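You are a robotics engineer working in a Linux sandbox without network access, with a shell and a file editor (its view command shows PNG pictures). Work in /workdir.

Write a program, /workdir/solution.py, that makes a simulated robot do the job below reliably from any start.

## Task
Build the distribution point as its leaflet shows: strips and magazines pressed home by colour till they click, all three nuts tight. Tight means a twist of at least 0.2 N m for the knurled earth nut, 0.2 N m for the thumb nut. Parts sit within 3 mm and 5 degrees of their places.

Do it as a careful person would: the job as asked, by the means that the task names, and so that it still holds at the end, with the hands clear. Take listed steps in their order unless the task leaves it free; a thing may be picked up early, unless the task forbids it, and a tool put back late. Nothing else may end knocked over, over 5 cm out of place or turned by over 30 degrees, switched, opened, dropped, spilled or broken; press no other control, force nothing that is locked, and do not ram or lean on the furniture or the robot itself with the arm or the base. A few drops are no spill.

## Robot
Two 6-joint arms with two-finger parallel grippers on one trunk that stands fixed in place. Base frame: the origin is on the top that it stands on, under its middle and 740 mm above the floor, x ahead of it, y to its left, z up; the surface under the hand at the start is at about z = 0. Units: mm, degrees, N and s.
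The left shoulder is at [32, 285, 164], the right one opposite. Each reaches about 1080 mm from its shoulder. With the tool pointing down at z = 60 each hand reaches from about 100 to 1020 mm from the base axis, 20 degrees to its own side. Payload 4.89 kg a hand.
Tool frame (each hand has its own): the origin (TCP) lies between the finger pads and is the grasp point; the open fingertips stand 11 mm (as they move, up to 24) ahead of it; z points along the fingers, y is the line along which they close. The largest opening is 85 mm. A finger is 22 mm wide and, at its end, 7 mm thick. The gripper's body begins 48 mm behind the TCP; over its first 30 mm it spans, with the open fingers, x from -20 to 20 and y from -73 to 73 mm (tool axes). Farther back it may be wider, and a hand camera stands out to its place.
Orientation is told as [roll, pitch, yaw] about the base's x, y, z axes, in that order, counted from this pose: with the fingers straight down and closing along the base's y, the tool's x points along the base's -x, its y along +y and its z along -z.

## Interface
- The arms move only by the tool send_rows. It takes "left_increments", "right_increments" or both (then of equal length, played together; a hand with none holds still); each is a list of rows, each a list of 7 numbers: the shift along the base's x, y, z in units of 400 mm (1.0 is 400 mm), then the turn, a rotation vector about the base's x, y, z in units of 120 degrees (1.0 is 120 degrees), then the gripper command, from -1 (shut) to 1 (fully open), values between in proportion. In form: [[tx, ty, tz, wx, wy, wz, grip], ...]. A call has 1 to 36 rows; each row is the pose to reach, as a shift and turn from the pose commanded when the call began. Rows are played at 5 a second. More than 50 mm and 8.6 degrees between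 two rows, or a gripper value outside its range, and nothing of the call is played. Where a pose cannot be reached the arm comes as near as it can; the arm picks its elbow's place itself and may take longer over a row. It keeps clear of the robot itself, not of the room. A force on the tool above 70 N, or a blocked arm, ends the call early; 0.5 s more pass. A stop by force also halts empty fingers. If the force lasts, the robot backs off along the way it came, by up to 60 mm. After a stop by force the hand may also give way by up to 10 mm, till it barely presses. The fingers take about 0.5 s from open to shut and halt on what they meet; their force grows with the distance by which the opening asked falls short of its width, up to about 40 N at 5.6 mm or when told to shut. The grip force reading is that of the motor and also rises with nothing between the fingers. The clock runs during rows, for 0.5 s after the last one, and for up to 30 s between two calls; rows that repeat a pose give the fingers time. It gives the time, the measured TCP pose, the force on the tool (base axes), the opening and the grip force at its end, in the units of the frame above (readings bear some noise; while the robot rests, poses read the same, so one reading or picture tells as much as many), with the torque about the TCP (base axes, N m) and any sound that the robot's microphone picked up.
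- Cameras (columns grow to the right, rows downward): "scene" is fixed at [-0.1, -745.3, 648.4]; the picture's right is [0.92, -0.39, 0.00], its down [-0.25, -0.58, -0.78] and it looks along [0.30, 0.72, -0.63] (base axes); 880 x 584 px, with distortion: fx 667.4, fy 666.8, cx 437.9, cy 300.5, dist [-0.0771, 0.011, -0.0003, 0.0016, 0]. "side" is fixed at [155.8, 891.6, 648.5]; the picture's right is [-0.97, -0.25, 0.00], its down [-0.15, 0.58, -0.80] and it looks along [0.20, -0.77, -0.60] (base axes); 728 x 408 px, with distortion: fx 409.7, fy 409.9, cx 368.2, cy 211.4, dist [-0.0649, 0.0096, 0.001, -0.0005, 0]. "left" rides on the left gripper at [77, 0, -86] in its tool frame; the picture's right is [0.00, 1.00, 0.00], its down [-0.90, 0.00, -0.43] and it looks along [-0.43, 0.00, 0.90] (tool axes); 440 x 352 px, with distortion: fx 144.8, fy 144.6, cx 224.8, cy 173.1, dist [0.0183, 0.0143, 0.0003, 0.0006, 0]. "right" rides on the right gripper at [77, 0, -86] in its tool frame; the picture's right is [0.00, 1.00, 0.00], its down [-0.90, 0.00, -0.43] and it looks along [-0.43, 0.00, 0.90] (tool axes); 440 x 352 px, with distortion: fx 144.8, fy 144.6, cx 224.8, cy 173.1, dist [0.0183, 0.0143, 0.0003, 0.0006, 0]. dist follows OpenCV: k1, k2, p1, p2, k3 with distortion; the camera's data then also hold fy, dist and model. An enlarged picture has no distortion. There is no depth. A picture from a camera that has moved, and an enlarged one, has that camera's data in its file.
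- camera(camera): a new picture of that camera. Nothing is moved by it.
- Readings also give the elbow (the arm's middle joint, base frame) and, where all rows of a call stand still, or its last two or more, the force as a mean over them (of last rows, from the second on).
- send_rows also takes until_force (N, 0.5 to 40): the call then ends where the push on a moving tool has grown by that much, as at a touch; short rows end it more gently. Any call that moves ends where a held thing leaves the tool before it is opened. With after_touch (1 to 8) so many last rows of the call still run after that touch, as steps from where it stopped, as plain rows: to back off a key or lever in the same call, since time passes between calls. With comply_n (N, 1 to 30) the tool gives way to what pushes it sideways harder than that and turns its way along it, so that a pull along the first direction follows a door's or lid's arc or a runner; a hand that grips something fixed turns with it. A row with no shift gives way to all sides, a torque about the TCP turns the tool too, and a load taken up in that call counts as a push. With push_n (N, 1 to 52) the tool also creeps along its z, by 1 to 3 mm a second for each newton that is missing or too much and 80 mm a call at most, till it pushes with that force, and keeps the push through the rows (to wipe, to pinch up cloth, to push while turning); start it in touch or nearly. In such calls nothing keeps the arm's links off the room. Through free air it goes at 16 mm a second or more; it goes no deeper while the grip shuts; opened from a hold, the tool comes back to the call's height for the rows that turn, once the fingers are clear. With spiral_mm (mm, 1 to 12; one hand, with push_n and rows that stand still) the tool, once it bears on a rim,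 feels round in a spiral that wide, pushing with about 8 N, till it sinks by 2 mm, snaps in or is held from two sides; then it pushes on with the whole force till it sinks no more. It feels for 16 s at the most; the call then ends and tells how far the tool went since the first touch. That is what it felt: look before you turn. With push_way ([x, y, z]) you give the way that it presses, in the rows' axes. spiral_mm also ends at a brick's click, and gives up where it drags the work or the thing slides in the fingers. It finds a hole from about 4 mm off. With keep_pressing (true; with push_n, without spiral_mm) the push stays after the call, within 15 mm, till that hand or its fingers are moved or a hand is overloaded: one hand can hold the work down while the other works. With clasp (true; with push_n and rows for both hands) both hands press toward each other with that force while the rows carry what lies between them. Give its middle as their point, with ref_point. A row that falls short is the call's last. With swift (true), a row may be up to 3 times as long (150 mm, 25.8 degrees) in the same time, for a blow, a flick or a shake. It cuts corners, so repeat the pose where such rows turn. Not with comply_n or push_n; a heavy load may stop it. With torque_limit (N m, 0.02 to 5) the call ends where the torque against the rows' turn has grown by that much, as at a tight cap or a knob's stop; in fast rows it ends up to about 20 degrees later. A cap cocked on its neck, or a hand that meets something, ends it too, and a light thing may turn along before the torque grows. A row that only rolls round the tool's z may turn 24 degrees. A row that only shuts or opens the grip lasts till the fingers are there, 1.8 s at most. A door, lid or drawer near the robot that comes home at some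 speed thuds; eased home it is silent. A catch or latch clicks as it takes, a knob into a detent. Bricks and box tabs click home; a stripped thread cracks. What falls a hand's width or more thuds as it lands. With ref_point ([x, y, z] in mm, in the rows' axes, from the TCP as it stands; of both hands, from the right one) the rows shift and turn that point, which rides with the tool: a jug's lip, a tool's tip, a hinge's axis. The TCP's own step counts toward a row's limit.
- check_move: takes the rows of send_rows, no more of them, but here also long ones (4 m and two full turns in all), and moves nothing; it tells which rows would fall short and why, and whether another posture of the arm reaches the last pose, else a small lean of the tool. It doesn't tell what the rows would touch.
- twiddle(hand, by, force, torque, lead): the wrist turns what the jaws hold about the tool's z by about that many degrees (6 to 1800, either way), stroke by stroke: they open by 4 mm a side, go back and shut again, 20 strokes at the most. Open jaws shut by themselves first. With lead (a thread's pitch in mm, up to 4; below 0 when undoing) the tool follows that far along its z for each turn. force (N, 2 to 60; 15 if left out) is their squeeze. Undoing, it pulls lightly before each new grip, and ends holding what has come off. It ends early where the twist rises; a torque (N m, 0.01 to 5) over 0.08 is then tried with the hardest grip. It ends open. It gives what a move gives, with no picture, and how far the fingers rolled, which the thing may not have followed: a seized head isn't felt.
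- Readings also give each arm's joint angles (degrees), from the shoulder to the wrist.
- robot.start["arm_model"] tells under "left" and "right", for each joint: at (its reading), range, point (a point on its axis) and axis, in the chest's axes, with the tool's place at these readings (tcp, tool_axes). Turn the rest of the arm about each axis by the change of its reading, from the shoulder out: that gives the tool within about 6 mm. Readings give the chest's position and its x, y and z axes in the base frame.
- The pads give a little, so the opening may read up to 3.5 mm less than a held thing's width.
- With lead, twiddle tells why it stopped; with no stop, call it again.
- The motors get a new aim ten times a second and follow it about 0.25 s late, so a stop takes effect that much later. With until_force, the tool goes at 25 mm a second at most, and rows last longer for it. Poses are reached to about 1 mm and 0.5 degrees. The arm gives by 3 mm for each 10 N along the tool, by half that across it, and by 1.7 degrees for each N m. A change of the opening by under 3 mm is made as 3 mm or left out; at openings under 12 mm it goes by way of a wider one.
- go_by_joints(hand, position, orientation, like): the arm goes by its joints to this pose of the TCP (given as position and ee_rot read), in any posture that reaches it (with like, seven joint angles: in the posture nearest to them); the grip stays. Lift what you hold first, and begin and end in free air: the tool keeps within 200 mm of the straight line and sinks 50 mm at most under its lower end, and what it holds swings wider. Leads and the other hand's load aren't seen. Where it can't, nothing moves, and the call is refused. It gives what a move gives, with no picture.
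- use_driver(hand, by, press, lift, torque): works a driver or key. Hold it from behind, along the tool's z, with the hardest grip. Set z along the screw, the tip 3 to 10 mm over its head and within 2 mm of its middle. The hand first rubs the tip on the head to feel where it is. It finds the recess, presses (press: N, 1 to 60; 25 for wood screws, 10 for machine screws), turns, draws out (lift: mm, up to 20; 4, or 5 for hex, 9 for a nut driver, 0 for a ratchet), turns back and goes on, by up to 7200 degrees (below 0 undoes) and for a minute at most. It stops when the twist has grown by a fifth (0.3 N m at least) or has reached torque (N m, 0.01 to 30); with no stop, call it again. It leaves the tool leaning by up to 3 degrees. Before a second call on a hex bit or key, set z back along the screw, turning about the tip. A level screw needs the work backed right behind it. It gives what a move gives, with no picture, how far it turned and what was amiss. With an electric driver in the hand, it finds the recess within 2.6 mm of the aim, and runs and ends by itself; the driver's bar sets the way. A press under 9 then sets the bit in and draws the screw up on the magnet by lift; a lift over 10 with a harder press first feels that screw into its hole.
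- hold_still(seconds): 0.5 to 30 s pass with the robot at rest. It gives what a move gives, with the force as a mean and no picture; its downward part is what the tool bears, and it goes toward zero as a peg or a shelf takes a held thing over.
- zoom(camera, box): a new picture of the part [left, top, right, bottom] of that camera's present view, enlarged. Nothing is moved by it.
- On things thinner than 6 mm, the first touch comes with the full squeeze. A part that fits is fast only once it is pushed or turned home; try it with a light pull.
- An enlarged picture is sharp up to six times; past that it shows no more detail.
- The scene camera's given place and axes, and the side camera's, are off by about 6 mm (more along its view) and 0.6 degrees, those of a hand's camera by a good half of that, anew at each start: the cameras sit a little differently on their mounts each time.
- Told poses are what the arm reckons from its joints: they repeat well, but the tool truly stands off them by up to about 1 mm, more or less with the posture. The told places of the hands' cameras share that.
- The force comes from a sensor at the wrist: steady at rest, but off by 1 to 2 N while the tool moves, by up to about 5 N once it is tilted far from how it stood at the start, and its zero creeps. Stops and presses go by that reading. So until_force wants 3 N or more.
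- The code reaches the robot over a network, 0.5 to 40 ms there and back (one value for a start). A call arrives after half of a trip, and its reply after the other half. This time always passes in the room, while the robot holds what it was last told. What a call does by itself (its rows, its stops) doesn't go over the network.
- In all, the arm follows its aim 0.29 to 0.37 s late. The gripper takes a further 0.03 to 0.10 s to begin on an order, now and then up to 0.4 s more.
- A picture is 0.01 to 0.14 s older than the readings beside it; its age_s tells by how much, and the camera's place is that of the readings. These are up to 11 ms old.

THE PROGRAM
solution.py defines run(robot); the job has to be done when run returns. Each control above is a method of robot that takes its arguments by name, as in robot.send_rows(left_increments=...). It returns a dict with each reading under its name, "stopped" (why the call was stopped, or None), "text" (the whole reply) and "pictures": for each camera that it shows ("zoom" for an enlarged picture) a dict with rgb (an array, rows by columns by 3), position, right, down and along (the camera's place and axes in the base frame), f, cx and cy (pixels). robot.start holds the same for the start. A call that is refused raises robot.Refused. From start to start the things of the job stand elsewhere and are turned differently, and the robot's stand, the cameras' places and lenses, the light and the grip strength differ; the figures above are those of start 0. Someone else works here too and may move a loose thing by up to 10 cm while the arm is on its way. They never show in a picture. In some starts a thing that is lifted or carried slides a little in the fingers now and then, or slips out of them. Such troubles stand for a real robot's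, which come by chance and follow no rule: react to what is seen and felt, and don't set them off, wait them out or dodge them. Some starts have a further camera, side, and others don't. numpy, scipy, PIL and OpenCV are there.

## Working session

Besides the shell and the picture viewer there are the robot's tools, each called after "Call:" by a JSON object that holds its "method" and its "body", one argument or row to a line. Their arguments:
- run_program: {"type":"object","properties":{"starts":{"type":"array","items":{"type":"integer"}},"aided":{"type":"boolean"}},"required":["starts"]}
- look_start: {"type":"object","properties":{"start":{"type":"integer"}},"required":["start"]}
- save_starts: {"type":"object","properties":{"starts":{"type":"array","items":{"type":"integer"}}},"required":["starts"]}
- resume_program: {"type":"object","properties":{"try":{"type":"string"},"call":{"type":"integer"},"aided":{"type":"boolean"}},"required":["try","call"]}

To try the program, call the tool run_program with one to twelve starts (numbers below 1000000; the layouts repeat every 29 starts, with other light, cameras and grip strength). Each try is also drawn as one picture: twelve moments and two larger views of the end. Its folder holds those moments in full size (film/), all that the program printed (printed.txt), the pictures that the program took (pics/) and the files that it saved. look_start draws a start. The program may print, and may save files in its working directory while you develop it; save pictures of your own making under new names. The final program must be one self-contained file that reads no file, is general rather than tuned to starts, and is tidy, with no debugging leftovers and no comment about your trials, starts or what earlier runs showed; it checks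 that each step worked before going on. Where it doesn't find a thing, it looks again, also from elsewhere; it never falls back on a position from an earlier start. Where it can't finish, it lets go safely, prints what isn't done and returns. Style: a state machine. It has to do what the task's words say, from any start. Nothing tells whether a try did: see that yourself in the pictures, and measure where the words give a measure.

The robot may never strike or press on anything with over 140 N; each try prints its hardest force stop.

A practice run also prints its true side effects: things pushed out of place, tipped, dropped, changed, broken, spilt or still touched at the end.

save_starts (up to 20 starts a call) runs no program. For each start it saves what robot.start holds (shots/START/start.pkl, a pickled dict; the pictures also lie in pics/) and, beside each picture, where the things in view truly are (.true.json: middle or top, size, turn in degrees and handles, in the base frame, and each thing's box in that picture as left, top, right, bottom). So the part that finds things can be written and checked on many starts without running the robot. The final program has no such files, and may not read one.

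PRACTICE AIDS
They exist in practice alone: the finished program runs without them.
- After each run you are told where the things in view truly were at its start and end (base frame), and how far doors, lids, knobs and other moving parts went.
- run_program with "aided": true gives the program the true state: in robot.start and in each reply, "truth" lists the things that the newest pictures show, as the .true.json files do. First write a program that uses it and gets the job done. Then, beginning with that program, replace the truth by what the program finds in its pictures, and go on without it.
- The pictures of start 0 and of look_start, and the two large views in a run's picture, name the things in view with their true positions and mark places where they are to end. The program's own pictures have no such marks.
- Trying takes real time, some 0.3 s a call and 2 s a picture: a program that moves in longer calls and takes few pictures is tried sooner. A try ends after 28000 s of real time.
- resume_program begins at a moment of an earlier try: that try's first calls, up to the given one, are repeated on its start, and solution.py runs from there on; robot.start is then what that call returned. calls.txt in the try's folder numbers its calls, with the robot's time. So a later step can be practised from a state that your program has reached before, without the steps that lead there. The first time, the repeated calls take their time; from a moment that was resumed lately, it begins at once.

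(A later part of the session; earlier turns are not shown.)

```bash
cd /workdir; ls -la dev; wc -l dev/*.py
```

```text
total 5672
drwxr-xr-x 2 agent agent    4096 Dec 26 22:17 .
drwxr-xr-x 8 agent agent    4096 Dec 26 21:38 ..
-rw-r--r-- 1 agent agent    9390 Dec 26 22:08 a_geom.py
-rw-r--r-- 1 agent agent    7521 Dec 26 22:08 b_things.py
-rw-r--r-- 1 agent agent    3640 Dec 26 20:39 base.py
-rw-r--r-- 1 agent agent     293 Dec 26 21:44 build.py
-rw-r--r-- 1 agent agent   14221 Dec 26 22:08 c_vision.py
-rw-r--r-- 1 agent agent    1045 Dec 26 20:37 cal0.pkl
-rw-r--r-- 1 agent agent    1595 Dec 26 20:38 cal1.pkl
-rw-r--r-- 1 agent agent     196 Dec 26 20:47 calR.pkl
-rw-r--r-- 1 agent agent 5199477 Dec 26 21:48 colours.pkl
-rw-r--r-- 1 agent agent   12714 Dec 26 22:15 d_arm.py
-rw-r--r-- 1 agent agent    1232 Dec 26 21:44 dv.py
-rw-r--r-- 1 agent agent   13894 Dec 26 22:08 e_room.py
-rw-r--r-- 1 agent agent   57740 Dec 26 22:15 lib.py
-rw-r--r-- 1 agent agent     761 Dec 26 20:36 m1.py
-rw-r--r-- 1 agent agent    1022 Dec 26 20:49 m10.py
-rw-r--r-- 1 agent agent     893 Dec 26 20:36 m2.py
-rw-r--r-- 1 agent agent     913 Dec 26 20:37 m3.py
-rw-r--r-- 1 agent agent    1784 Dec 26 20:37 m4.py
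-rw-r--r-- 1 agent agent    1558 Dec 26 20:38 m5.py
-rw-r--r-- 1 agent agent    1182 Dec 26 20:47 m6.py
-rw-r--r-- 1 agent agent    3160 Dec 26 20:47 m7.py
-rw-r--r-- 1 agent agent    1593 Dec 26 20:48 m8.py
-rw-r--r-- 1 agent agent    1115 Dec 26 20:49 m9.py
-rw-r--r-- 1 agent agent    6168 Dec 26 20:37 meas.py
-rwxr-xr-x 1 agent agent     146 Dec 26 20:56 mkexp.sh
-rw-r--r-- 1 agent agent     447 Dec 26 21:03 mont.py
-rw-r--r-- 1 agent agent    4117 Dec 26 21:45 mounts.pkl
-rw-r--r-- 1 agent agent    2587 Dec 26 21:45 p1.py
-rw-r--r-- 1 agent agent    3840 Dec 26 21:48 p2.py
-rw-r--r-- 1 agent agent    2796 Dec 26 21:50 p3.py
-rw-r--r-- 1 agent agent     817 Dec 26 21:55 p4.py
-rw-r--r-- 1 agent agent     587 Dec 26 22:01 p5.py
-rw-r--r-- 1 agent agent    3247 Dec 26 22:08 q1.py
-rw-r--r-- 1 agent agent     829 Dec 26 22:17 q2.py
-rw-r--r-- 1 agent agent    1150 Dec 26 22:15 q3.py
-rw-r--r-- 1 agent agent  147879 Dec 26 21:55 rows1.pkl
-rw-r--r-- 1 agent agent  146104 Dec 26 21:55 rows11.pkl
-rw-r--r-- 1 agent agent     870 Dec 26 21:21 sl.py
-rw-r--r-- 1 agent agent     598 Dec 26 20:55 t1.py
-rw-r--r-- 1 agent agent     857 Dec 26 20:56 x1.py
-rw-r--r-- 1 agent agent    1191 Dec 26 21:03 x2.py
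-rw-r--r-- 1 agent agent     450 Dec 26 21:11 x3.py
-rw-r--r-- 1 agent agent     767 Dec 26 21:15 x4.py
-rw-r--r-- 1 agent agent     987 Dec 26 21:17 x5.py
-rw-r--r-- 1 agent agent    1918 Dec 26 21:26 x6.py
-rw-r--r-- 1 agent agent     997 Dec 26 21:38 x7.py
-rw-r--r-- 1 agent agent    1510 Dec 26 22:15 x8.py
-rw-r--r-- 1 agent agent    2973 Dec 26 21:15 x_common.py
   218 dev/a_geom.py
   139 dev/b_things.py
    65 dev/base.py
     8 dev/build.py
   246 dev/c_vision.py
   230 dev/d_arm.py
    22 dev/dv.py
   255 dev/e_room.py
  1088 dev/lib.py
    16 dev/m1.py
    13 dev/m10.py
    18 dev/m2.py
    16 dev/m3.py
    29 dev/m4.py
    21 dev/m5.py
    19 dev/m6.py
    44 dev/m7.py
    21 dev/m8.py
    18 dev/m9.py
   109 dev/meas.py
     8 dev/mont.py
    43 dev/p1.py
    63 dev/p2.py
    47 dev/p3.py
    10 dev/p4.py
    12 dev/p5.py
    50 dev/q1.py
    13 dev/q2.py
    15 dev/q3.py
    10 dev/sl.py
    10 dev/t1.py
    19 dev/x1.py
    25 dev/x2.py
    12 dev/x3.py
    15 dev/x4.py
    22 dev/x5.py
    36 dev/x6.py
    22 dev/x7.py
    28 dev/x8.py
    55 dev/x_common.py
  3110 total
```

```bash
cd /workdir/dev; cat a_geom.py b_things.py
```

```text
"""Builds the distribution point: earth bar and nut, grommets, strips, magazines, cover and thumb nuts.

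The hand cameras are calibrated on the case, every thing is measured by fitting its edges to enlarged
pictures, and a state machine takes the parts through find, pick, turn over, fit and check.
Units are mm, degrees, N and s; poses are 4 x 4 matrices in the base frame unless named otherwise.
"""
import dataclasses
import functools
import itertools
import math
import typing

import cv2
import numpy as np
from scipy.spatial.transform import Rotation

# ---------------------------------------------------------------------------------------------- geometry

X, Y, Z = np.eye(3)


def pose(rot=None, at=(0, 0, 0)):
    out = np.eye(4)
    if rot is not None:
        out[:3, :3] = rot
    out[:3, 3] = at
    return out


def shift(x=0.0, y=0.0, z=0.0):
    return pose(at=(x, y, z))


def rotvec_matrix(radians):
    return cv2.Rodrigues(np.asarray(radians, float))[0]


def turn(axis, degrees):
    return pose(rotvec_matrix(np.asarray(axis, float) * math.radians(degrees)))


def inv(p):
    return pose(p[:3, :3].T, -p[:3, :3].T @ p[:3, 3])


def apply(p, points):
    return np.asarray(points, float) @ p[:3, :3].T + p[:3, 3]


def unit(v):
    return v / np.maximum(np.linalg.norm(v, axis=-1, keepdims=True), 1e-12)


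def rotvec_of(p):
    """The turn of a pose as a rotation vector in degrees."""
    return Rotation.from_matrix(p[:3, :3]).as_rotvec(degrees=True)


def from_twist(twist):
    """A pose from a shift and a rotation vector in degrees."""
    return pose(rotvec_matrix(np.radians(twist[3:])), twist[:3])


def to_twist(p):
    return np.concatenate([p[:3, 3], rotvec_of(p)])


def gap(a, b):
    """Distance and angle between two poses."""
    d = to_twist(inv(a) @ b)
    return np.linalg.norm(d[:3]), np.linalg.norm(d[3:])


def heading(p):
    return math.degrees(math.atan2(p[1, 0], p[0, 0]))


def on_table(x, y, yaw):
    return shift(x, y) @ turn(Z, yaw)


def wrap(degrees):
    return (degrees + 180.0) % 360.0 - 180.0


def lattice(*axes):
    return np.stack(np.meshgrid(*axes, indexing="ij"), -1)


def ramp(values, low, high):
    return np.clip((values - low) / (high - low), 0, 1)


class Solid:
    """A rigid thing made of boxes and upright cylinders, with the edges that a picture of it shows."""

    def __init__(self, boxes=(), cylinders=(), rings=(), lines=(), spacing=2.0):
        # boxes: (x0, x1, y0, y1, z0, z1, colour); cylinders: (x, y, radius, z0, z1, colour)
        # rings: (x, y, z, radius) and lines: (start, end) are further edges; a colour ending in "~" shows none
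        spans = np.array([b[:6] for b in boxes], float).reshape(-1, 3, 2)
        self.low, self.high = spans.min(2), spans.max(2)
        self.cylinders = np.array([c[:5] for c in cylinders], float).reshape(-1, 5)
        self.colours = [b[6] for b in boxes] + [c[5] for c in cylinders]
        self.spacing = spacing
        c = self.cylinders
        self.all_low = np.vstack([self.low, np.c_[c[:, :2] - c[:, 2:3], c[:, 3]]])
        self.all_high = np.vstack([self.high, np.c_[c[:, :2] + c[:, 2:3], c[:, 4]]])
        self.bounds = np.array([self.all_low.min(0), self.all_high.max(0)])
        self.corners = np.array(list(itertools.product(*self.bounds.T)))
        edges = [*self._box_edges(), *self._round_edges(rings), *self._line_edges(lines)]
        edges = np.vstack(edges) if edges else np.zeros((0, 9))
        self.points, self.tangents, self.outward = edges[:, :3], edges[:, 3:6], edges[:, 6:]

    def piece_at(self, points):
        """The index of the last piece that holds each point, or -1."""
        p = points[:, None]
        c = self.cylinders
        in_box = ((p > self.low) & (p < self.high)).all(2)
        in_cylinder = (np.hypot(p[..., 0] - c[:, 0], p[..., 1] - c[:, 1]) < c[:, 2]) \
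            & (p[..., 2] > c[:, 3]) & (p[..., 2] < c[:, 4])
        inside = np.hstack([in_box, in_cylinder])
        return np.where(inside.any(1), inside.shape[1] - 1 - inside[:, ::-1].argmax(1), -1)

    def _true_edges(self, points, tangents, first, second):
        """Keeps the points where the surface bends or changes its colour."""
        offsets = np.array([a * first + b * second for a, b in ((1, 1), (1, -1), (-1, -1), (-1, 1))])
        pieces = np.array([self.piece_at(points + 0.03 * o) for o in offsets])
        names = np.array(self.colours + [""])[pieces]
        filled = pieces >= 0
        kinds = np.array([len(set(n) - {""}) for n in names.T])
        count = filled.sum(0)
        keep = ((count == 1) | (count == 3) | ((count == 2) & (kinds == 2))) & ~np.char.endswith(names, "~").any(0)
        outward = unit((offsets * ~filled[..., None]).sum(0))
        return np.hstack([points, tangents, outward])[keep]

    def _box_edges(self):
        for low, high in zip(self.low, self.high):
            for axis in range(3):
                length = high[axis] - low[axis]
                if length < 2.5:
                    continue
                count = max(1, int(length / self.spacing))
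                u, v = (axis + 1) % 3, (axis + 2) % 3
                for a, b in itertools.product((low[u], high[u]), (low[v], high[v])):
                    points = np.zeros((count, 3))
                    points[:, axis] = low[axis] + (np.arange(count) + 0.5) * length / count
                    points[:, u], points[:, v] = a, b
                    along, first, second = (np.tile(np.eye(3)[k], (count, 1)) for k in (axis, u, v))
                    yield self._true_edges(points, along, first, second)

    def _round_edges(self, rings):
        circles = [(x, y, z, r, False) for x, y, r, z0, z1 in self.cylinders for z in (z0, z1)]
        for x, y, z, radius, drawn in circles + [(*ring, True) for ring in rings]:
            count = max(16, int(2 * math.pi * radius / self.spacing))
            angle = np.arange(count) * 2 * math.pi / count
            radial = np.c_[np.cos(angle), np.sin(angle), np.zeros(count)]
            points, tangents, up = (x, y, z) + radius * radial, np.cross(Z, radial), np.tile(Z, (count, 1))
            yield np.hstack([points, tangents, up]) if drawn else self._true_edges(points, tangents, radial, up)

    @staticmethod
    def _line_edges(lines, count=12):
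        for start, end in np.array(lines, float):
            points = np.linspace(start, end, count)
            yield np.hstack([points, np.tile(unit(end - start), (count, 1)), np.zeros((count, 3))])

    def edges_from(self, eye):
        """Edge points, their tangents and outward directions, with the outlines of cylinders seen from the eye."""
        points, tangents, outward = [self.points], [self.tangents], [self.outward]
        for (x, y, radius, z0, z1), colour in zip(self.cylinders, self.colours[len(self.low):]):
            count = int((z1 - z0) / self.spacing)
            distance = math.hypot(eye[0] - x, eye[1] - y)
            if count < 2 or distance < 1.5 * radius or colour.endswith("~"):
                continue
            for sign in (1, -1):
                angle = math.atan2(eye[1] - y, eye[0] - x) + sign * math.acos(radius / distance)
                radial = np.array([math.cos(angle), math.sin(angle), 0.0])
                heights = z0 + (np.arange(count) + 0.5) * (z1 - z0) / count
                points.append((x, y, 0) + radius * radial + heights[:, None] * Z)
                tangents.append(np.tile(Z, (count, 1)))
                outward.append(np.tile(radial, (count, 1)))
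        return np.vstack(points), np.vstack(tangents), np.vstack(outward)

    def first_hit(self, starts, ends, margin=0.0):
        """For each segment the piece that it meets first (or -1), and how far along it that is."""
        starts, ends = np.broadcast_arrays(starts, ends)
        way = ends - starts
        way = np.where(np.abs(way) < 1e-9, 1e-9, way)
        a = (self.all_low - margin - starts[:, None]) / way[:, None]
        b = (self.all_high + margin - starts[:, None]) / way[:, None]
        enter, leave = np.minimum(a, b).max(2), np.maximum(a, b).min(2)
        if len(self.cylinders):
            offset = starts[:, None, :2] - self.cylinders[:, :2]
            square = (way[:, :2] ** 2).sum(1)[:, None]
            middle = -(offset * way[:, None, :2]).sum(2) / square
            spread = middle ** 2 - ((offset ** 2).sum(2) - (self.cylinders[:, 2] + margin) ** 2) / square
            half = np.where(spread > 0, np.sqrt(np.abs(spread)), -1e9)
            n = len(self.low)
            enter[:, n:] = np.maximum(enter[:, n:], middle - half)
            leave[:, n:] = np.minimum(leave[:, n:], middle + half)
        enter = np.where((enter < leave) & (leave > 0) & (enter < 1), enter, np.inf)
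        depth = enter.min(1)
        return np.where(np.isfinite(depth), enter.argmin(1), -1), depth

    def distance(self, points):
        """How far each point is from the pieces' bounding boxes (below 0 inside)."""
        d = np.maximum(self.all_low - points[:, None], points[:, None] - self.all_high)
        return (np.linalg.norm(np.maximum(d, 0), axis=2) + np.minimum(d.max(2), 0)).min(1)


def mirrored(boxes, x=False, y=False):
    """The boxes together with their mirror images."""
    boxes = list(boxes)
    if x:
        boxes += [(-b[1], -b[0], *b[2:]) for b in boxes]
    if y:
        boxes += [(b[0], b[1], -b[3], -b[2], *b[4:]) for b in boxes]
    return boxes


# ------------------------------------------------------------------------------------------------ things
# Each thing's frame has its origin under its middle as it stands upright, x along its length.

ROW_Y = {"green": -12.0, "orange": 26.0, "blue": 64.0}     # the strips' rows across the case
STUD_Y, POST_X, SLOT_X = -60.0, 87.0, 65.0
WALL_TOP, STUD_TOP, POST_TOP, COVER_TOP = 31.0, 45.0, 98.0, 56.0
HANDLE = (-34.45, 34.45, -6.7, 6.7, 54, 74.3)


def case_solid(colour, fine):
    boxes = [(-106, 106, -94, 94, 0, 4.5, "grey"), (-106, 106, 90.1, 94, 0, WALL_TOP, "grey"),
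             (-53, 53, -94, -90.1, 0, WALL_TOP, "grey"), (-106, 106, -94, -90.1, 0, 11.1, "grey"),
             (-35.8, 35.8, STUD_Y - 10.3, STUD_Y + 10.3, 1, 20.7, "grey")]
    boxes += mirrored([(102.1, 106, -94, 94, 0, WALL_TOP, "grey"), (77, 106, -94, -90.1, 0, WALL_TOP, "grey"),
                       (52.35, 65.7, -27.8, 80, 1, 20.9, "grey")], x=True)
    boxes += [(-52, 52, y - 7, y + 7, 3, 4.5, stripe) for stripe, y in ROW_Y.items()]
    cylinders = [(0, STUD_Y, 3, 10, STUD_TOP - 1.2, "brass")]
    for x in (POST_X, -POST_X):
        cylinders += [(x, 0, 2.9, 20, POST_TOP - 1.6, "grey"), (x, 0, 6, 1, 29.4, "grey")]
    if fine:
        boxes += mirrored([(52.6, 66.1, y - 13.5, y + 13.5, 19, 29.4, "grey~") for y in ROW_Y.values()], x=True)
        boxes += mirrored([(24, 34.5, STUD_Y + s * 7, STUD_Y + s * 10.5, 10, 25, "grey~") for s in (1, -1)], x=True)
    return Solid(boxes, cylinders, spacing=3.0)


def strip_solid(colour, fine):
    boxes = [(-62, 62, -10, 10, 0, 19.8, colour)] + mirrored([(-52, 52, 3, 9, 19, 24.6, colour)], y=True)
    return Solid(boxes + mirrored([(-51.3, 51.3, 3, 9, 24.5, 31.4, "white")], y=True), spacing=1.5)


def magazine_solid(colour, fine):
    boxes = [(-57.75, 57.75, -10.95, 10.95, 10.8, 27.4, colour), (-48, 48, -2.8, 2.8, 1.6, 11, "brass")]
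    boxes += mirrored([(52.5, 57.75, -10.95, 10.95, 0, 11, colour)], x=True)
    if fine:
        boxes += [(-53, 53, -6.45, 6.45, 27, 27.8, "black")]
        boxes += [(10.4 * i - 50.55, 10.4 * i - 43.05, -5.15, 5.15, 27, 28.5, "white") for i in range(10)]
    else:
        boxes += [(-52, 52, -6, 6, 27, 28, "white")]
    return Solid(boxes, spacing=1.5)


def bar_solid(colour, fine):
    rings = [(0, 0, 12, 3.8)] + [(x, 0, 12, 2.95) for x in (-30, -21, 21, 30)]
    return Solid([(-35.75, 35.75, -6.85, 6.85, 0, 12, colour)], rings=rings, spacing=1.0)


def grommet_solid(colour, fine):
    boxes = mirrored([(-15.9, 15.9, 2.55, 7.45, 0, 19.2, colour)], y=True) + [(-11.6, 11.6, -4, 4, 0, 19.2, colour)]
    return Solid(boxes, spacing=1.0)


def nut_solid(colour, fine):
    cylinders = [(0, 0, 12.8, 5, 15.2, colour), (0, 0, 8, 0, 6, colour)]
    return Solid(cylinders=cylinders, rings=[(0, 0, 15.6, 3.2)], spacing=1.0)


def cover_solid(colour, fine):
    """The cover's opaque parts: its rim, corner posts, handle and the rings round its holes."""
    boxes = mirrored([(102.8, 106.25, -94.25, 94.25, 0, 7.8, colour)], x=True)
    boxes += mirrored([(-106.25, 106.25, 90.8, 94.25, 0, 7.8, colour)], y=True)
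    boxes += mirrored([(102.8, 106.25, 90.8, 94.25, 0, 54, colour)], x=True, y=True)
    rings = [(x, 0, 54.1, r) for x in (POST_X, -POST_X) for r in (3.9, 9.35)]
    return Solid(boxes + [(*HANDLE, colour)], rings=rings, spacing=2.0)


@dataclasses.dataclass(frozen=True)
class Kind:
    """What all things of one kind have in common."""
    name: str
    solid: typing.Callable      # makes its shape from a colour, in fine or in coarse detail
    patch: tuple                # by which it is noticed from above: length, width, height, and breadth of its border
    rests: tuple = ((0, 0, 1),)     # its own axes that may point up as it lies on the table
    width: float = 0.0          # between the fingers, as it stands upright
    tips: float = 3.0           # how far over its underside the fingertips stay
    entry: float = 0.0          # how far over its seat it first meets the case
    push: float = 10.0          # the force that takes it home
    snaps: bool = False


SIDES = ((0, 0, 1), (0, 1, 0), (0, -1, 0))
CASE = Kind("case", case_solid, (212, 188, 10, 9))
COVER = Kind("cover", cover_solid, CASE.patch, width=14, tips=59, entry=14)
BAR = Kind("bar", bar_solid, (72, 15, 8, 8), width=14, tips=2, entry=23)
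NUT = Kind("nut", nut_solid, (24, 24, 9, 12), width=26, tips=4, entry=11, push=6)
GROMMET = Kind("grommet", grommet_solid, (32, 17, 11, 9), width=15, entry=20, push=18)
STRIP = Kind("strip", strip_solid, (120, 24, 16, 12), SIDES, width=20, entry=9, push=32, snaps=True)
MAGAZINE = Kind("magazine", magazine_solid, STRIP.patch, SIDES, width=22, tips=6, entry=11, push=32, snaps=True)


class Thing:
    """A thing of the job: its shape, its seat in the case, and where it is believed to be."""

    def __init__(self, name, kind, colour, seat=(0, 0, 0)):
        self.name, self.kind, self.colour, self.seat = name, kind, colour, shift(*seat)
        self.solid, self.sketch = kind.solid(colour, True), kind.solid(colour, False)
        self.halo = "black" if kind is COVER else colour        # the shade that should not go on round it
        low, high = self.solid.bounds
        self.size, self.middle = high - low, (low + high) / 2
        top = COVER_TOP if kind is COVER else high[2]
        blocks = [(low[0], high[0], low[1], high[1], 0, top, "~")] + [(*HANDLE, "~")] * (kind is COVER)
        self.block = self.solid if kind is CASE else Solid(blocks)
        hull = lattice(*[np.linspace(a, b, 2 + int((b - a) / 30)) for a, b in zip(low, (*high[:2], top))]).reshape(-1, 3)
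        self.hull = np.c_[hull, np.zeros(len(hull))]
        self.pose = None        # in the base frame, while it lies loose
        self.seated = False     # it sits at its seat, or (a nut) on its thread
        self.done = False

    def resting(self, up):
        """Its pose with the given axis of its own upward and its middle over the origin of the table."""
        up = np.asarray(up, float)
        along = Z if up[0] else X
        lying = pose(np.array([along, np.cross(up, along), up]))
        return shift(z=abs(up @ self.size) / 2) @ lying @ pose(at=-self.middle)

    def width(self, up):
        """The opening of fingers that hold it from the side of that axis."""
        return self.kind.width if up[2] else self.size[2]

    def grip(self, up, yaw=0.0, along=0.0, lean=0.0):
        """The tool's pose in the thing's frame for a grip from the side of that axis."""
        tips = (self.kind.tips if up[2] > 0 else 3.0) + 11 * abs(math.sin(math.radians(lean)))
        tool = shift(along, 0, tips) @ turn(Z, yaw) @ turn(Y, lean) @ TOOL_DOWN @ shift(z=-fingertip(self.width(up)))
        return inv(self.resting(up)) @ tool


def nearest_axis(direction):
    return np.sign(direction) * (np.arange(3) == np.abs(direction).argmax())


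def make_parts():
    """The parts in the leaflet's order."""
    parts = [Thing("earth bar", BAR, "brass", (0, STUD_Y, 22)), Thing("earth nut", NUT, "brass", (0, STUD_Y, 34))]
    ends = (("first", 1), ("second", -1))
    parts += [Thing(f"{name} grommet", GROMMET, "black", (end * SLOT_X, -92, 12)) for name, end in ends]
    parts += [Thing(f"{colour} {kind.name}", kind, colour, (0, y, z))
              for kind, z in ((STRIP, 22), (MAGAZINE, 43)) for colour, y in ROW_Y.items()]
    parts += [Thing("cover", COVER, "grey", (0, 0, 32))]
    return parts + [Thing(f"{name} thumb nut", NUT, "black", (end * POST_X, 0, 32 + COVER_TOP)) for name, end in ends]
```

```bash
cd /workdir/dev; cat c_vision.py
```

```text
# ------------------------------------------------------------------------------------------------ vision

SHADES = ("green", "orange", "blue", "brass", "black", "white", "grey", "wood")
CELL = 2.5                      # the pitch of maps of the table


def camera_pose(picture):
    axes = np.c_[picture["right"], picture["down"], picture["along"]]
    return pose(Rotation.from_matrix(axes).as_matrix(), picture["position"])


def sample(image, pixels, smooth=cv2.INTER_LINEAR):
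    """The image's values at an (m, n, 2) array of pixels."""
    return cv2.remap(image, np.ascontiguousarray(pixels, np.float32), None, smooth, borderMode=cv2.BORDER_REPLICATE)


def twists_within(reach, step):
    """Twists on a grid that reaches so far to both sides in each of the six directions."""
    counts = np.round(np.divide(reach, step)).astype(int)
    return lattice(*[np.arange(-n, n + 1) for n in counts]).reshape(-1, 6) * np.asarray(step, float)


def twisted(start, frame, twist):
    """The pose after a twist that is given in the frame's axes and about its origin."""
    return frame @ from_twist(twist) @ inv(frame) @ start


def shades_of(rgb):
    """How much each pixel looks like each of the SHADES, with the table's wood as the reference."""
    red, green, blue = np.log(cv2.GaussianBlur(rgb.astype(np.float32), (0, 0), 0.5) + 10).transpose(2, 0, 1)
    warm, cold, light = red - green, blue - green, (red + green + blue) / 3
    woody = (np.abs(warm - 0.15) < 0.12) & (np.abs(cold + 0.26) < 0.12)
    if woody.mean() > 0.08:
        warm, cold = warm - np.median(warm[woody]) + 0.17, cold - np.median(cold[woody]) - 0.24
        light = light - np.median(light[woody])
    else:
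        light = light - np.median(light)
    chroma = np.hypot(warm, cold)
    neutral, dark = ramp(chroma, 0.2, 0.1), ramp(light, -0.5, -0.8)
    return np.array([ramp(np.minimum(-warm, -warm - 1.2 * cold), 0.08, 0.2),
                     ramp(warm, 0.27, 0.38) * ramp(cold, -0.1, -0.2),
                     ramp(cold, 0.12, 0.28),
                     ramp(-cold - 1.4 * warm, 0.07, 0.17) * ramp(warm, -0.08, -0.02),
                     dark * ramp(chroma, 0.45, 0.35),
                     neutral * ramp(light, -0.3, 0.0),
                     neutral * (1 - dark),
                     ramp(np.hypot(warm - 0.17, cold + 0.24), 0.14, 0.07) * (1 - dark)])


class View:
    """An enlarged picture of a hand camera, and the ways to lay a model over it."""

    def __init__(self, picture, mount):
        self.rgb = picture["rgb"]
        self.size = np.array(self.rgb.shape[1::-1])
        self.f, self.centre = picture["f"], np.array([picture["cx"], picture["cy"]])
        self.pose = camera_pose(picture) @ mount
        self.eye = self.pose[:3, 3]
        self.tone = 16 * np.sqrt(self.rgb.astype(np.float32) + 4)
        self.shades = shades_of(self.rgb)
        self.free = np.ones(self.rgb.shape[:2], np.uint8)       # pixels that the robot does not fill
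        self.screens = []                                       # (solid, pose) of what may stand in the way

    def blank_out(self, balls):
        angle = np.radians(np.arange(0, 360, 30))[:, None]
        for *middle, radius in balls:
            if apply(inv(self.pose), middle)[2] > radius + 20:
                first = unit(np.cross(middle - self.eye, self.pose[:3, 0]))
                second = unit(np.cross(middle - self.eye, first))
                rim = self.project(middle + (radius + 3) * (first * np.cos(angle) + second * np.sin(angle)))
                cv2.fillConvexPoly(self.free, rim.round().astype(np.int32), 0)

    def project(self, points):
        local = apply(inv(self.pose), points)
        return local[..., :2] / np.maximum(local[..., 2:], 1.0) * self.f + self.centre

    def project_twisted(self, points, frame, twists):
        """Pixels of the points for each of the twists."""
        seen = inv(self.pose) @ frame
        turns = seen[:3, :3] @ Rotation.from_rotvec(twists[:, 3:], degrees=True).as_matrix()
        local = apply(inv(frame), points).astype(np.float32) @ turns.transpose(0, 2, 1).astype(np.float32)
        local += apply(seen, twists[:, :3])[:, None].astype(np.float32)
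        return local[..., :2] / local[..., 2:] * np.float32(self.f) + self.centre.astype(np.float32)

    def scale(self, point):
        """Pixels to a millimetre at this point."""
        return self.f / max(apply(inv(self.pose), point)[2], 1.0)

    def indices(self, pixels):
        """The rows and columns of the nearest pixels."""
        nearest = np.clip(pixels + 0.5, 0, self.size - 1).astype(int)
        return nearest[..., 1], nearest[..., 0]

    def covers(self, pixels, border=0.0):
        inside = ((pixels >= border) & (pixels <= self.size - 1 - border)).all(-1)
        return inside & (self.free[self.indices(pixels)] > 0)

    def shows(self, points, border=0.0):
        """Which points lie in the picture with nothing known in front of them."""
        shown = self.covers(self.project(points), border)
        for solid, at in self.screens:
            shown &= solid.first_hit(apply(inv(at), points), apply(inv(at), self.eye), 1.0)[0] < 0
        return shown

    # colours

    def plan(self, shade, cells):
        """The shade at each of a map's cells, and which of them the picture covers."""
        pixels = self.project(cells)
        return sample(self.shades[SHADES.index(shade)], pixels), self.covers(pixels)

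    def notice(self, shade, patch, count):
        """The likeliest places (score, x, y, yaw) of a patch of this shade with another shade round it."""
        length, width, height, border = patch
        cells = lattice(np.arange(-100, 760, CELL), self.eye[1] + np.arange(-450, 450, CELL), [height])[:, :, 0]
        amount, covered = self.plan(shade, cells)
        amount = (amount * covered).astype(np.float32)
        reach = np.arange(-math.ceil(math.hypot(length, width) / 2 / CELL) - 4, 1) * CELL
        offsets = lattice(*[np.r_[reach, -reach[-2::-1]]] * 2)
        yaws, scores = np.arange(0, 180, 180 if length == width else 7.5), []
        for yaw in yaws:
            beyond = (np.abs(offsets @ turn(Z, yaw)[:2, :2]) - (length / 2, width / 2)).max(2)
            inside, around = ramp(beyond, 1.25, -1.25) * (beyond >= -border), 1.0 * ((beyond > 3) & (beyond < 9))
            scores.append(cv2.filter2D(amount, -1, inside / inside.sum() - around / around.sum()))
        best, places = np.max(scores, 0), []
        while len(places) < count and best.max() > 0.18:
            row, column = np.unravel_index(best.argmax(), best.shape)
            yaw = yaws[np.argmax([score[row, column] for score in scores])]
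            places.append((best[row, column], *cells[row, column, :2], yaw))
            along = (cells[..., :2] - cells[row, column, :2]) @ turn(Z, yaw)[:2, :2]
            best[(np.abs(along) < (0.7 * length, 0.8 * width)).all(2)] = 0
        return places

    def surface(self, solid, at, shade):
        """Points of the solid's visible surface and of a halo round it, their shades and weights, and the share shown."""
        corners = self.project(apply(at, solid.corners))
        halo = 4 * self.scale(apply(at, solid.bounds.mean(0)))
        low, high = corners.min(0) - halo, corners.max(0) + halo
        step = math.sqrt(np.prod(high - low) / 2500)
        pixels = lattice(np.arange(low[0], high[0], step), np.arange(low[1], high[1], step)).reshape(-1, 2)
        rays = 2000 * np.c_[(pixels - self.centre) / self.f, np.ones(len(pixels))] @ self.pose[:3, :3].T
        eye, ends = apply(inv(at), self.eye), apply(inv(at), self.eye + rays)
        near, depth = solid.first_hit(eye, ends, 3.5)
        rays, ends, depth = rays[near >= 0], ends[near >= 0], depth[near >= 0]
        piece, inner = solid.first_hit(eye, ends)
        points = self.eye + rays * np.where(piece >= 0, inner, depth)[:, None]
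        shades = np.array([SHADES.index(name.strip("~")) for name in solid.colours + [shade]])[piece]
        shown = self.shows(points)
        inside = shown & (piece >= 0)
        weights = 1 / np.sqrt(np.bincount(shades[inside], minlength=len(SHADES)) + 20)[shades]    # small patches count
        weights *= np.where(piece >= 0, 1.0, -0.7) / max(weights[inside].sum(), 1)
        return points[shown], shades[shown], weights[shown], inside.sum() / max((piece >= 0).sum(), 1)

    def likeness(self, solid, at, shade):
        """How well the picture's colours fit the solid (1 at best), and the share of it that is in view."""
        points, shades, weights, shown = self.surface(solid, at, shade)
        return self.shades[(shades, *self.indices(self.project(points)))] @ weights, shown

    # edges

    def outline(self, solid, at, border):
        """The solid's visible edge points, and the edges' normals in the picture."""
        eye = apply(inv(at), self.eye)
        points, tangents, outward = solid.edges_from(eye)
        free = solid.first_hit(points + 0.1 * (outward + unit(eye - points)), eye)[0] < 0
        points, ahead = apply(at, points[free]), apply(at, (points + 0.1 * tangents)[free])
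        shown = self.shows(points, border)
        return points[shown], unit(self.project(ahead[shown]) - self.project(points[shown]))[:, ::-1] * (1, -1)

    def nearest_edges(self, pixels, normals, reach):
        """How far along each normal the picture has an edge, and how strong that is."""
        steps = np.arange(-reach - 1, reach + 1.01, 0.5)
        lines = pixels[:, None] + steps[:, None] * normals[:, None]
        along = (normals[:, ::-1] * (1, -1))[:, None]
        profile = sum(sample(self.tone, lines + k * along, cv2.INTER_CUBIC) for k in range(-2, 3)) / 5
        slope = np.linalg.norm(profile[:, 3:] - profile[:, :-3], axis=2) / 1.5
        steps = (steps[3:] + steps[:-3]) / 2
        peaks = (slope[:, 1:-1] > slope[:, :-2]) & (slope[:, 1:-1] >= slope[:, 2:])
        merit = peaks * np.sqrt(slope[:, 1:-1]) * np.exp(-0.5 * (steps[1:-1] / (0.6 * reach)) ** 2)
        best, rows = merit.argmax(1) + 1, np.arange(len(pixels))
        before, top, after = slope[rows, best - 1], slope[rows, best], slope[rows, best + 1]
        offsets = steps[best] + 0.25 * (before - after) / np.minimum(before - 2 * top + after, -1e-6)
        return np.where(peaks.any(1), offsets, reach), np.where(peaks.any(1), top, 0.0)

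    def fit(self, solid, start, frame, spread, reach=1.5, twist=(0,) * 6):
        """Fits a pose to the edges within reach (mm); spread is its uncertainty in the frame's six directions.

        Gives the pose, and the share of the solid's edges that the picture bears out.
        """
        twist, spread, share = np.array(twist, float), np.array(spread, float), 0.0
        scale = self.scale(apply(start, solid.bounds.mean(0)))
        fine = max(1.5, 0.5 * scale)
        for window in [*np.geomspace(max(reach * scale, fine), fine, 4), fine]:
            points, normals = self.outline(solid, twisted(start, frame, twist), window + 3)
            if len(points) < 12:
                return start, 0.0
            offsets, strength = self.nearest_edges(self.project(points), normals, window)
            nudged = self.project_twisted(points, frame, np.vstack([np.zeros(6), 0.1 * np.eye(6)]))
            slopes = ((nudged[1:] - nudged[0]) * normals).sum(2).T / 0.1
            trust = np.clip((strength - 1.5) / 6, 0, 1) * 60 / len(points) / (fine / 5) ** 2
            step = np.zeros(6)
            for width in np.geomspace(window, max(window / 3, fine / 2), 4):
                weights = trust / (1 + ((offsets - slopes @ step) / width) ** 2) ** 2
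                step = np.linalg.solve(slopes.T @ (slopes * weights[:, None]) + np.diag(spread ** -2.0),
                                       slopes.T @ (weights * offsets) - twist / spread ** 2)
            twist += step
            share = np.mean((np.abs(offsets - slopes @ step) < 0.45 * fine) & (strength > 2.5))
        return twisted(start, frame, twist), share

    def edge_field(self):
        """The direction of the edge at each pixel, as a vector at the doubled angle."""
        soft = cv2.GaussianBlur(self.tone, (0, 0), 0.9)
        across, down = (cv2.Sobel(soft, cv2.CV_32F, *order) / 8 for order in ((1, 0), (0, 1)))
        tensor = np.dstack([(across ** 2 - down ** 2).sum(2), (2 * across * down).sum(2)])
        return tensor / (np.linalg.norm(tensor, axis=2, keepdims=True) + 16)

    def search(self, solid, start, frame, spread, reach, step, shade=None, tries=3):
        """Like fit, but begins at the most promising twists within reach; a shade lets the colours count too.

        Gives the pose and how well it fits (1 at best).
        """
        twists, coarse = twists_within(reach, step), max(step[:3])
        blur = max(0.8, 0.4 * coarse * self.scale(apply(start, solid.bounds.mean(0))))
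        field = cv2.GaussianBlur(self.edge_field, (0, 0), blur)
        scores = np.full(len(twists), -1.0)
        for turned in np.unique(twists[:, 3:], axis=0):
            members, middle = (twists[:, 3:] == turned).all(1), np.r_[0, 0, 0, turned]
            at, shifts = twisted(start, frame, middle), twists[members] - middle
            points, normals = self.outline(solid, at, 2)
            if len(points) < 12:
                continue
            keep = slice(None, None, 1 + len(points) // 250)
            wanted = np.c_[normals[keep, 0] ** 2 - normals[keep, 1] ** 2, 2 * normals[keep, 0] * normals[keep, 1]]
            scores[members] = (sample(field, self.project_twisted(points[keep], frame, shifts)) * wanted).sum(2).mean(1)
            if shade:
                points, shades, weights, _ = self.surface(solid, at, shade)
                scores[members] += self.shades[(shades, *self.indices(self.project_twisted(points, frame, shifts)))] @ weights
        results = []
        for _ in range(tries):
            best = twists[scores.argmax()]
            at, share = self.fit(solid, start, frame, spread, coarse, best)
            results.append((at, (share + self.likeness(solid, at, shade)[0]) / 2 if shade else share))
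            scores[(np.abs(twists - best) < 1.5 * np.array(step)).all(1)] = -2
        return max(results, key=lambda result: result[1])
```

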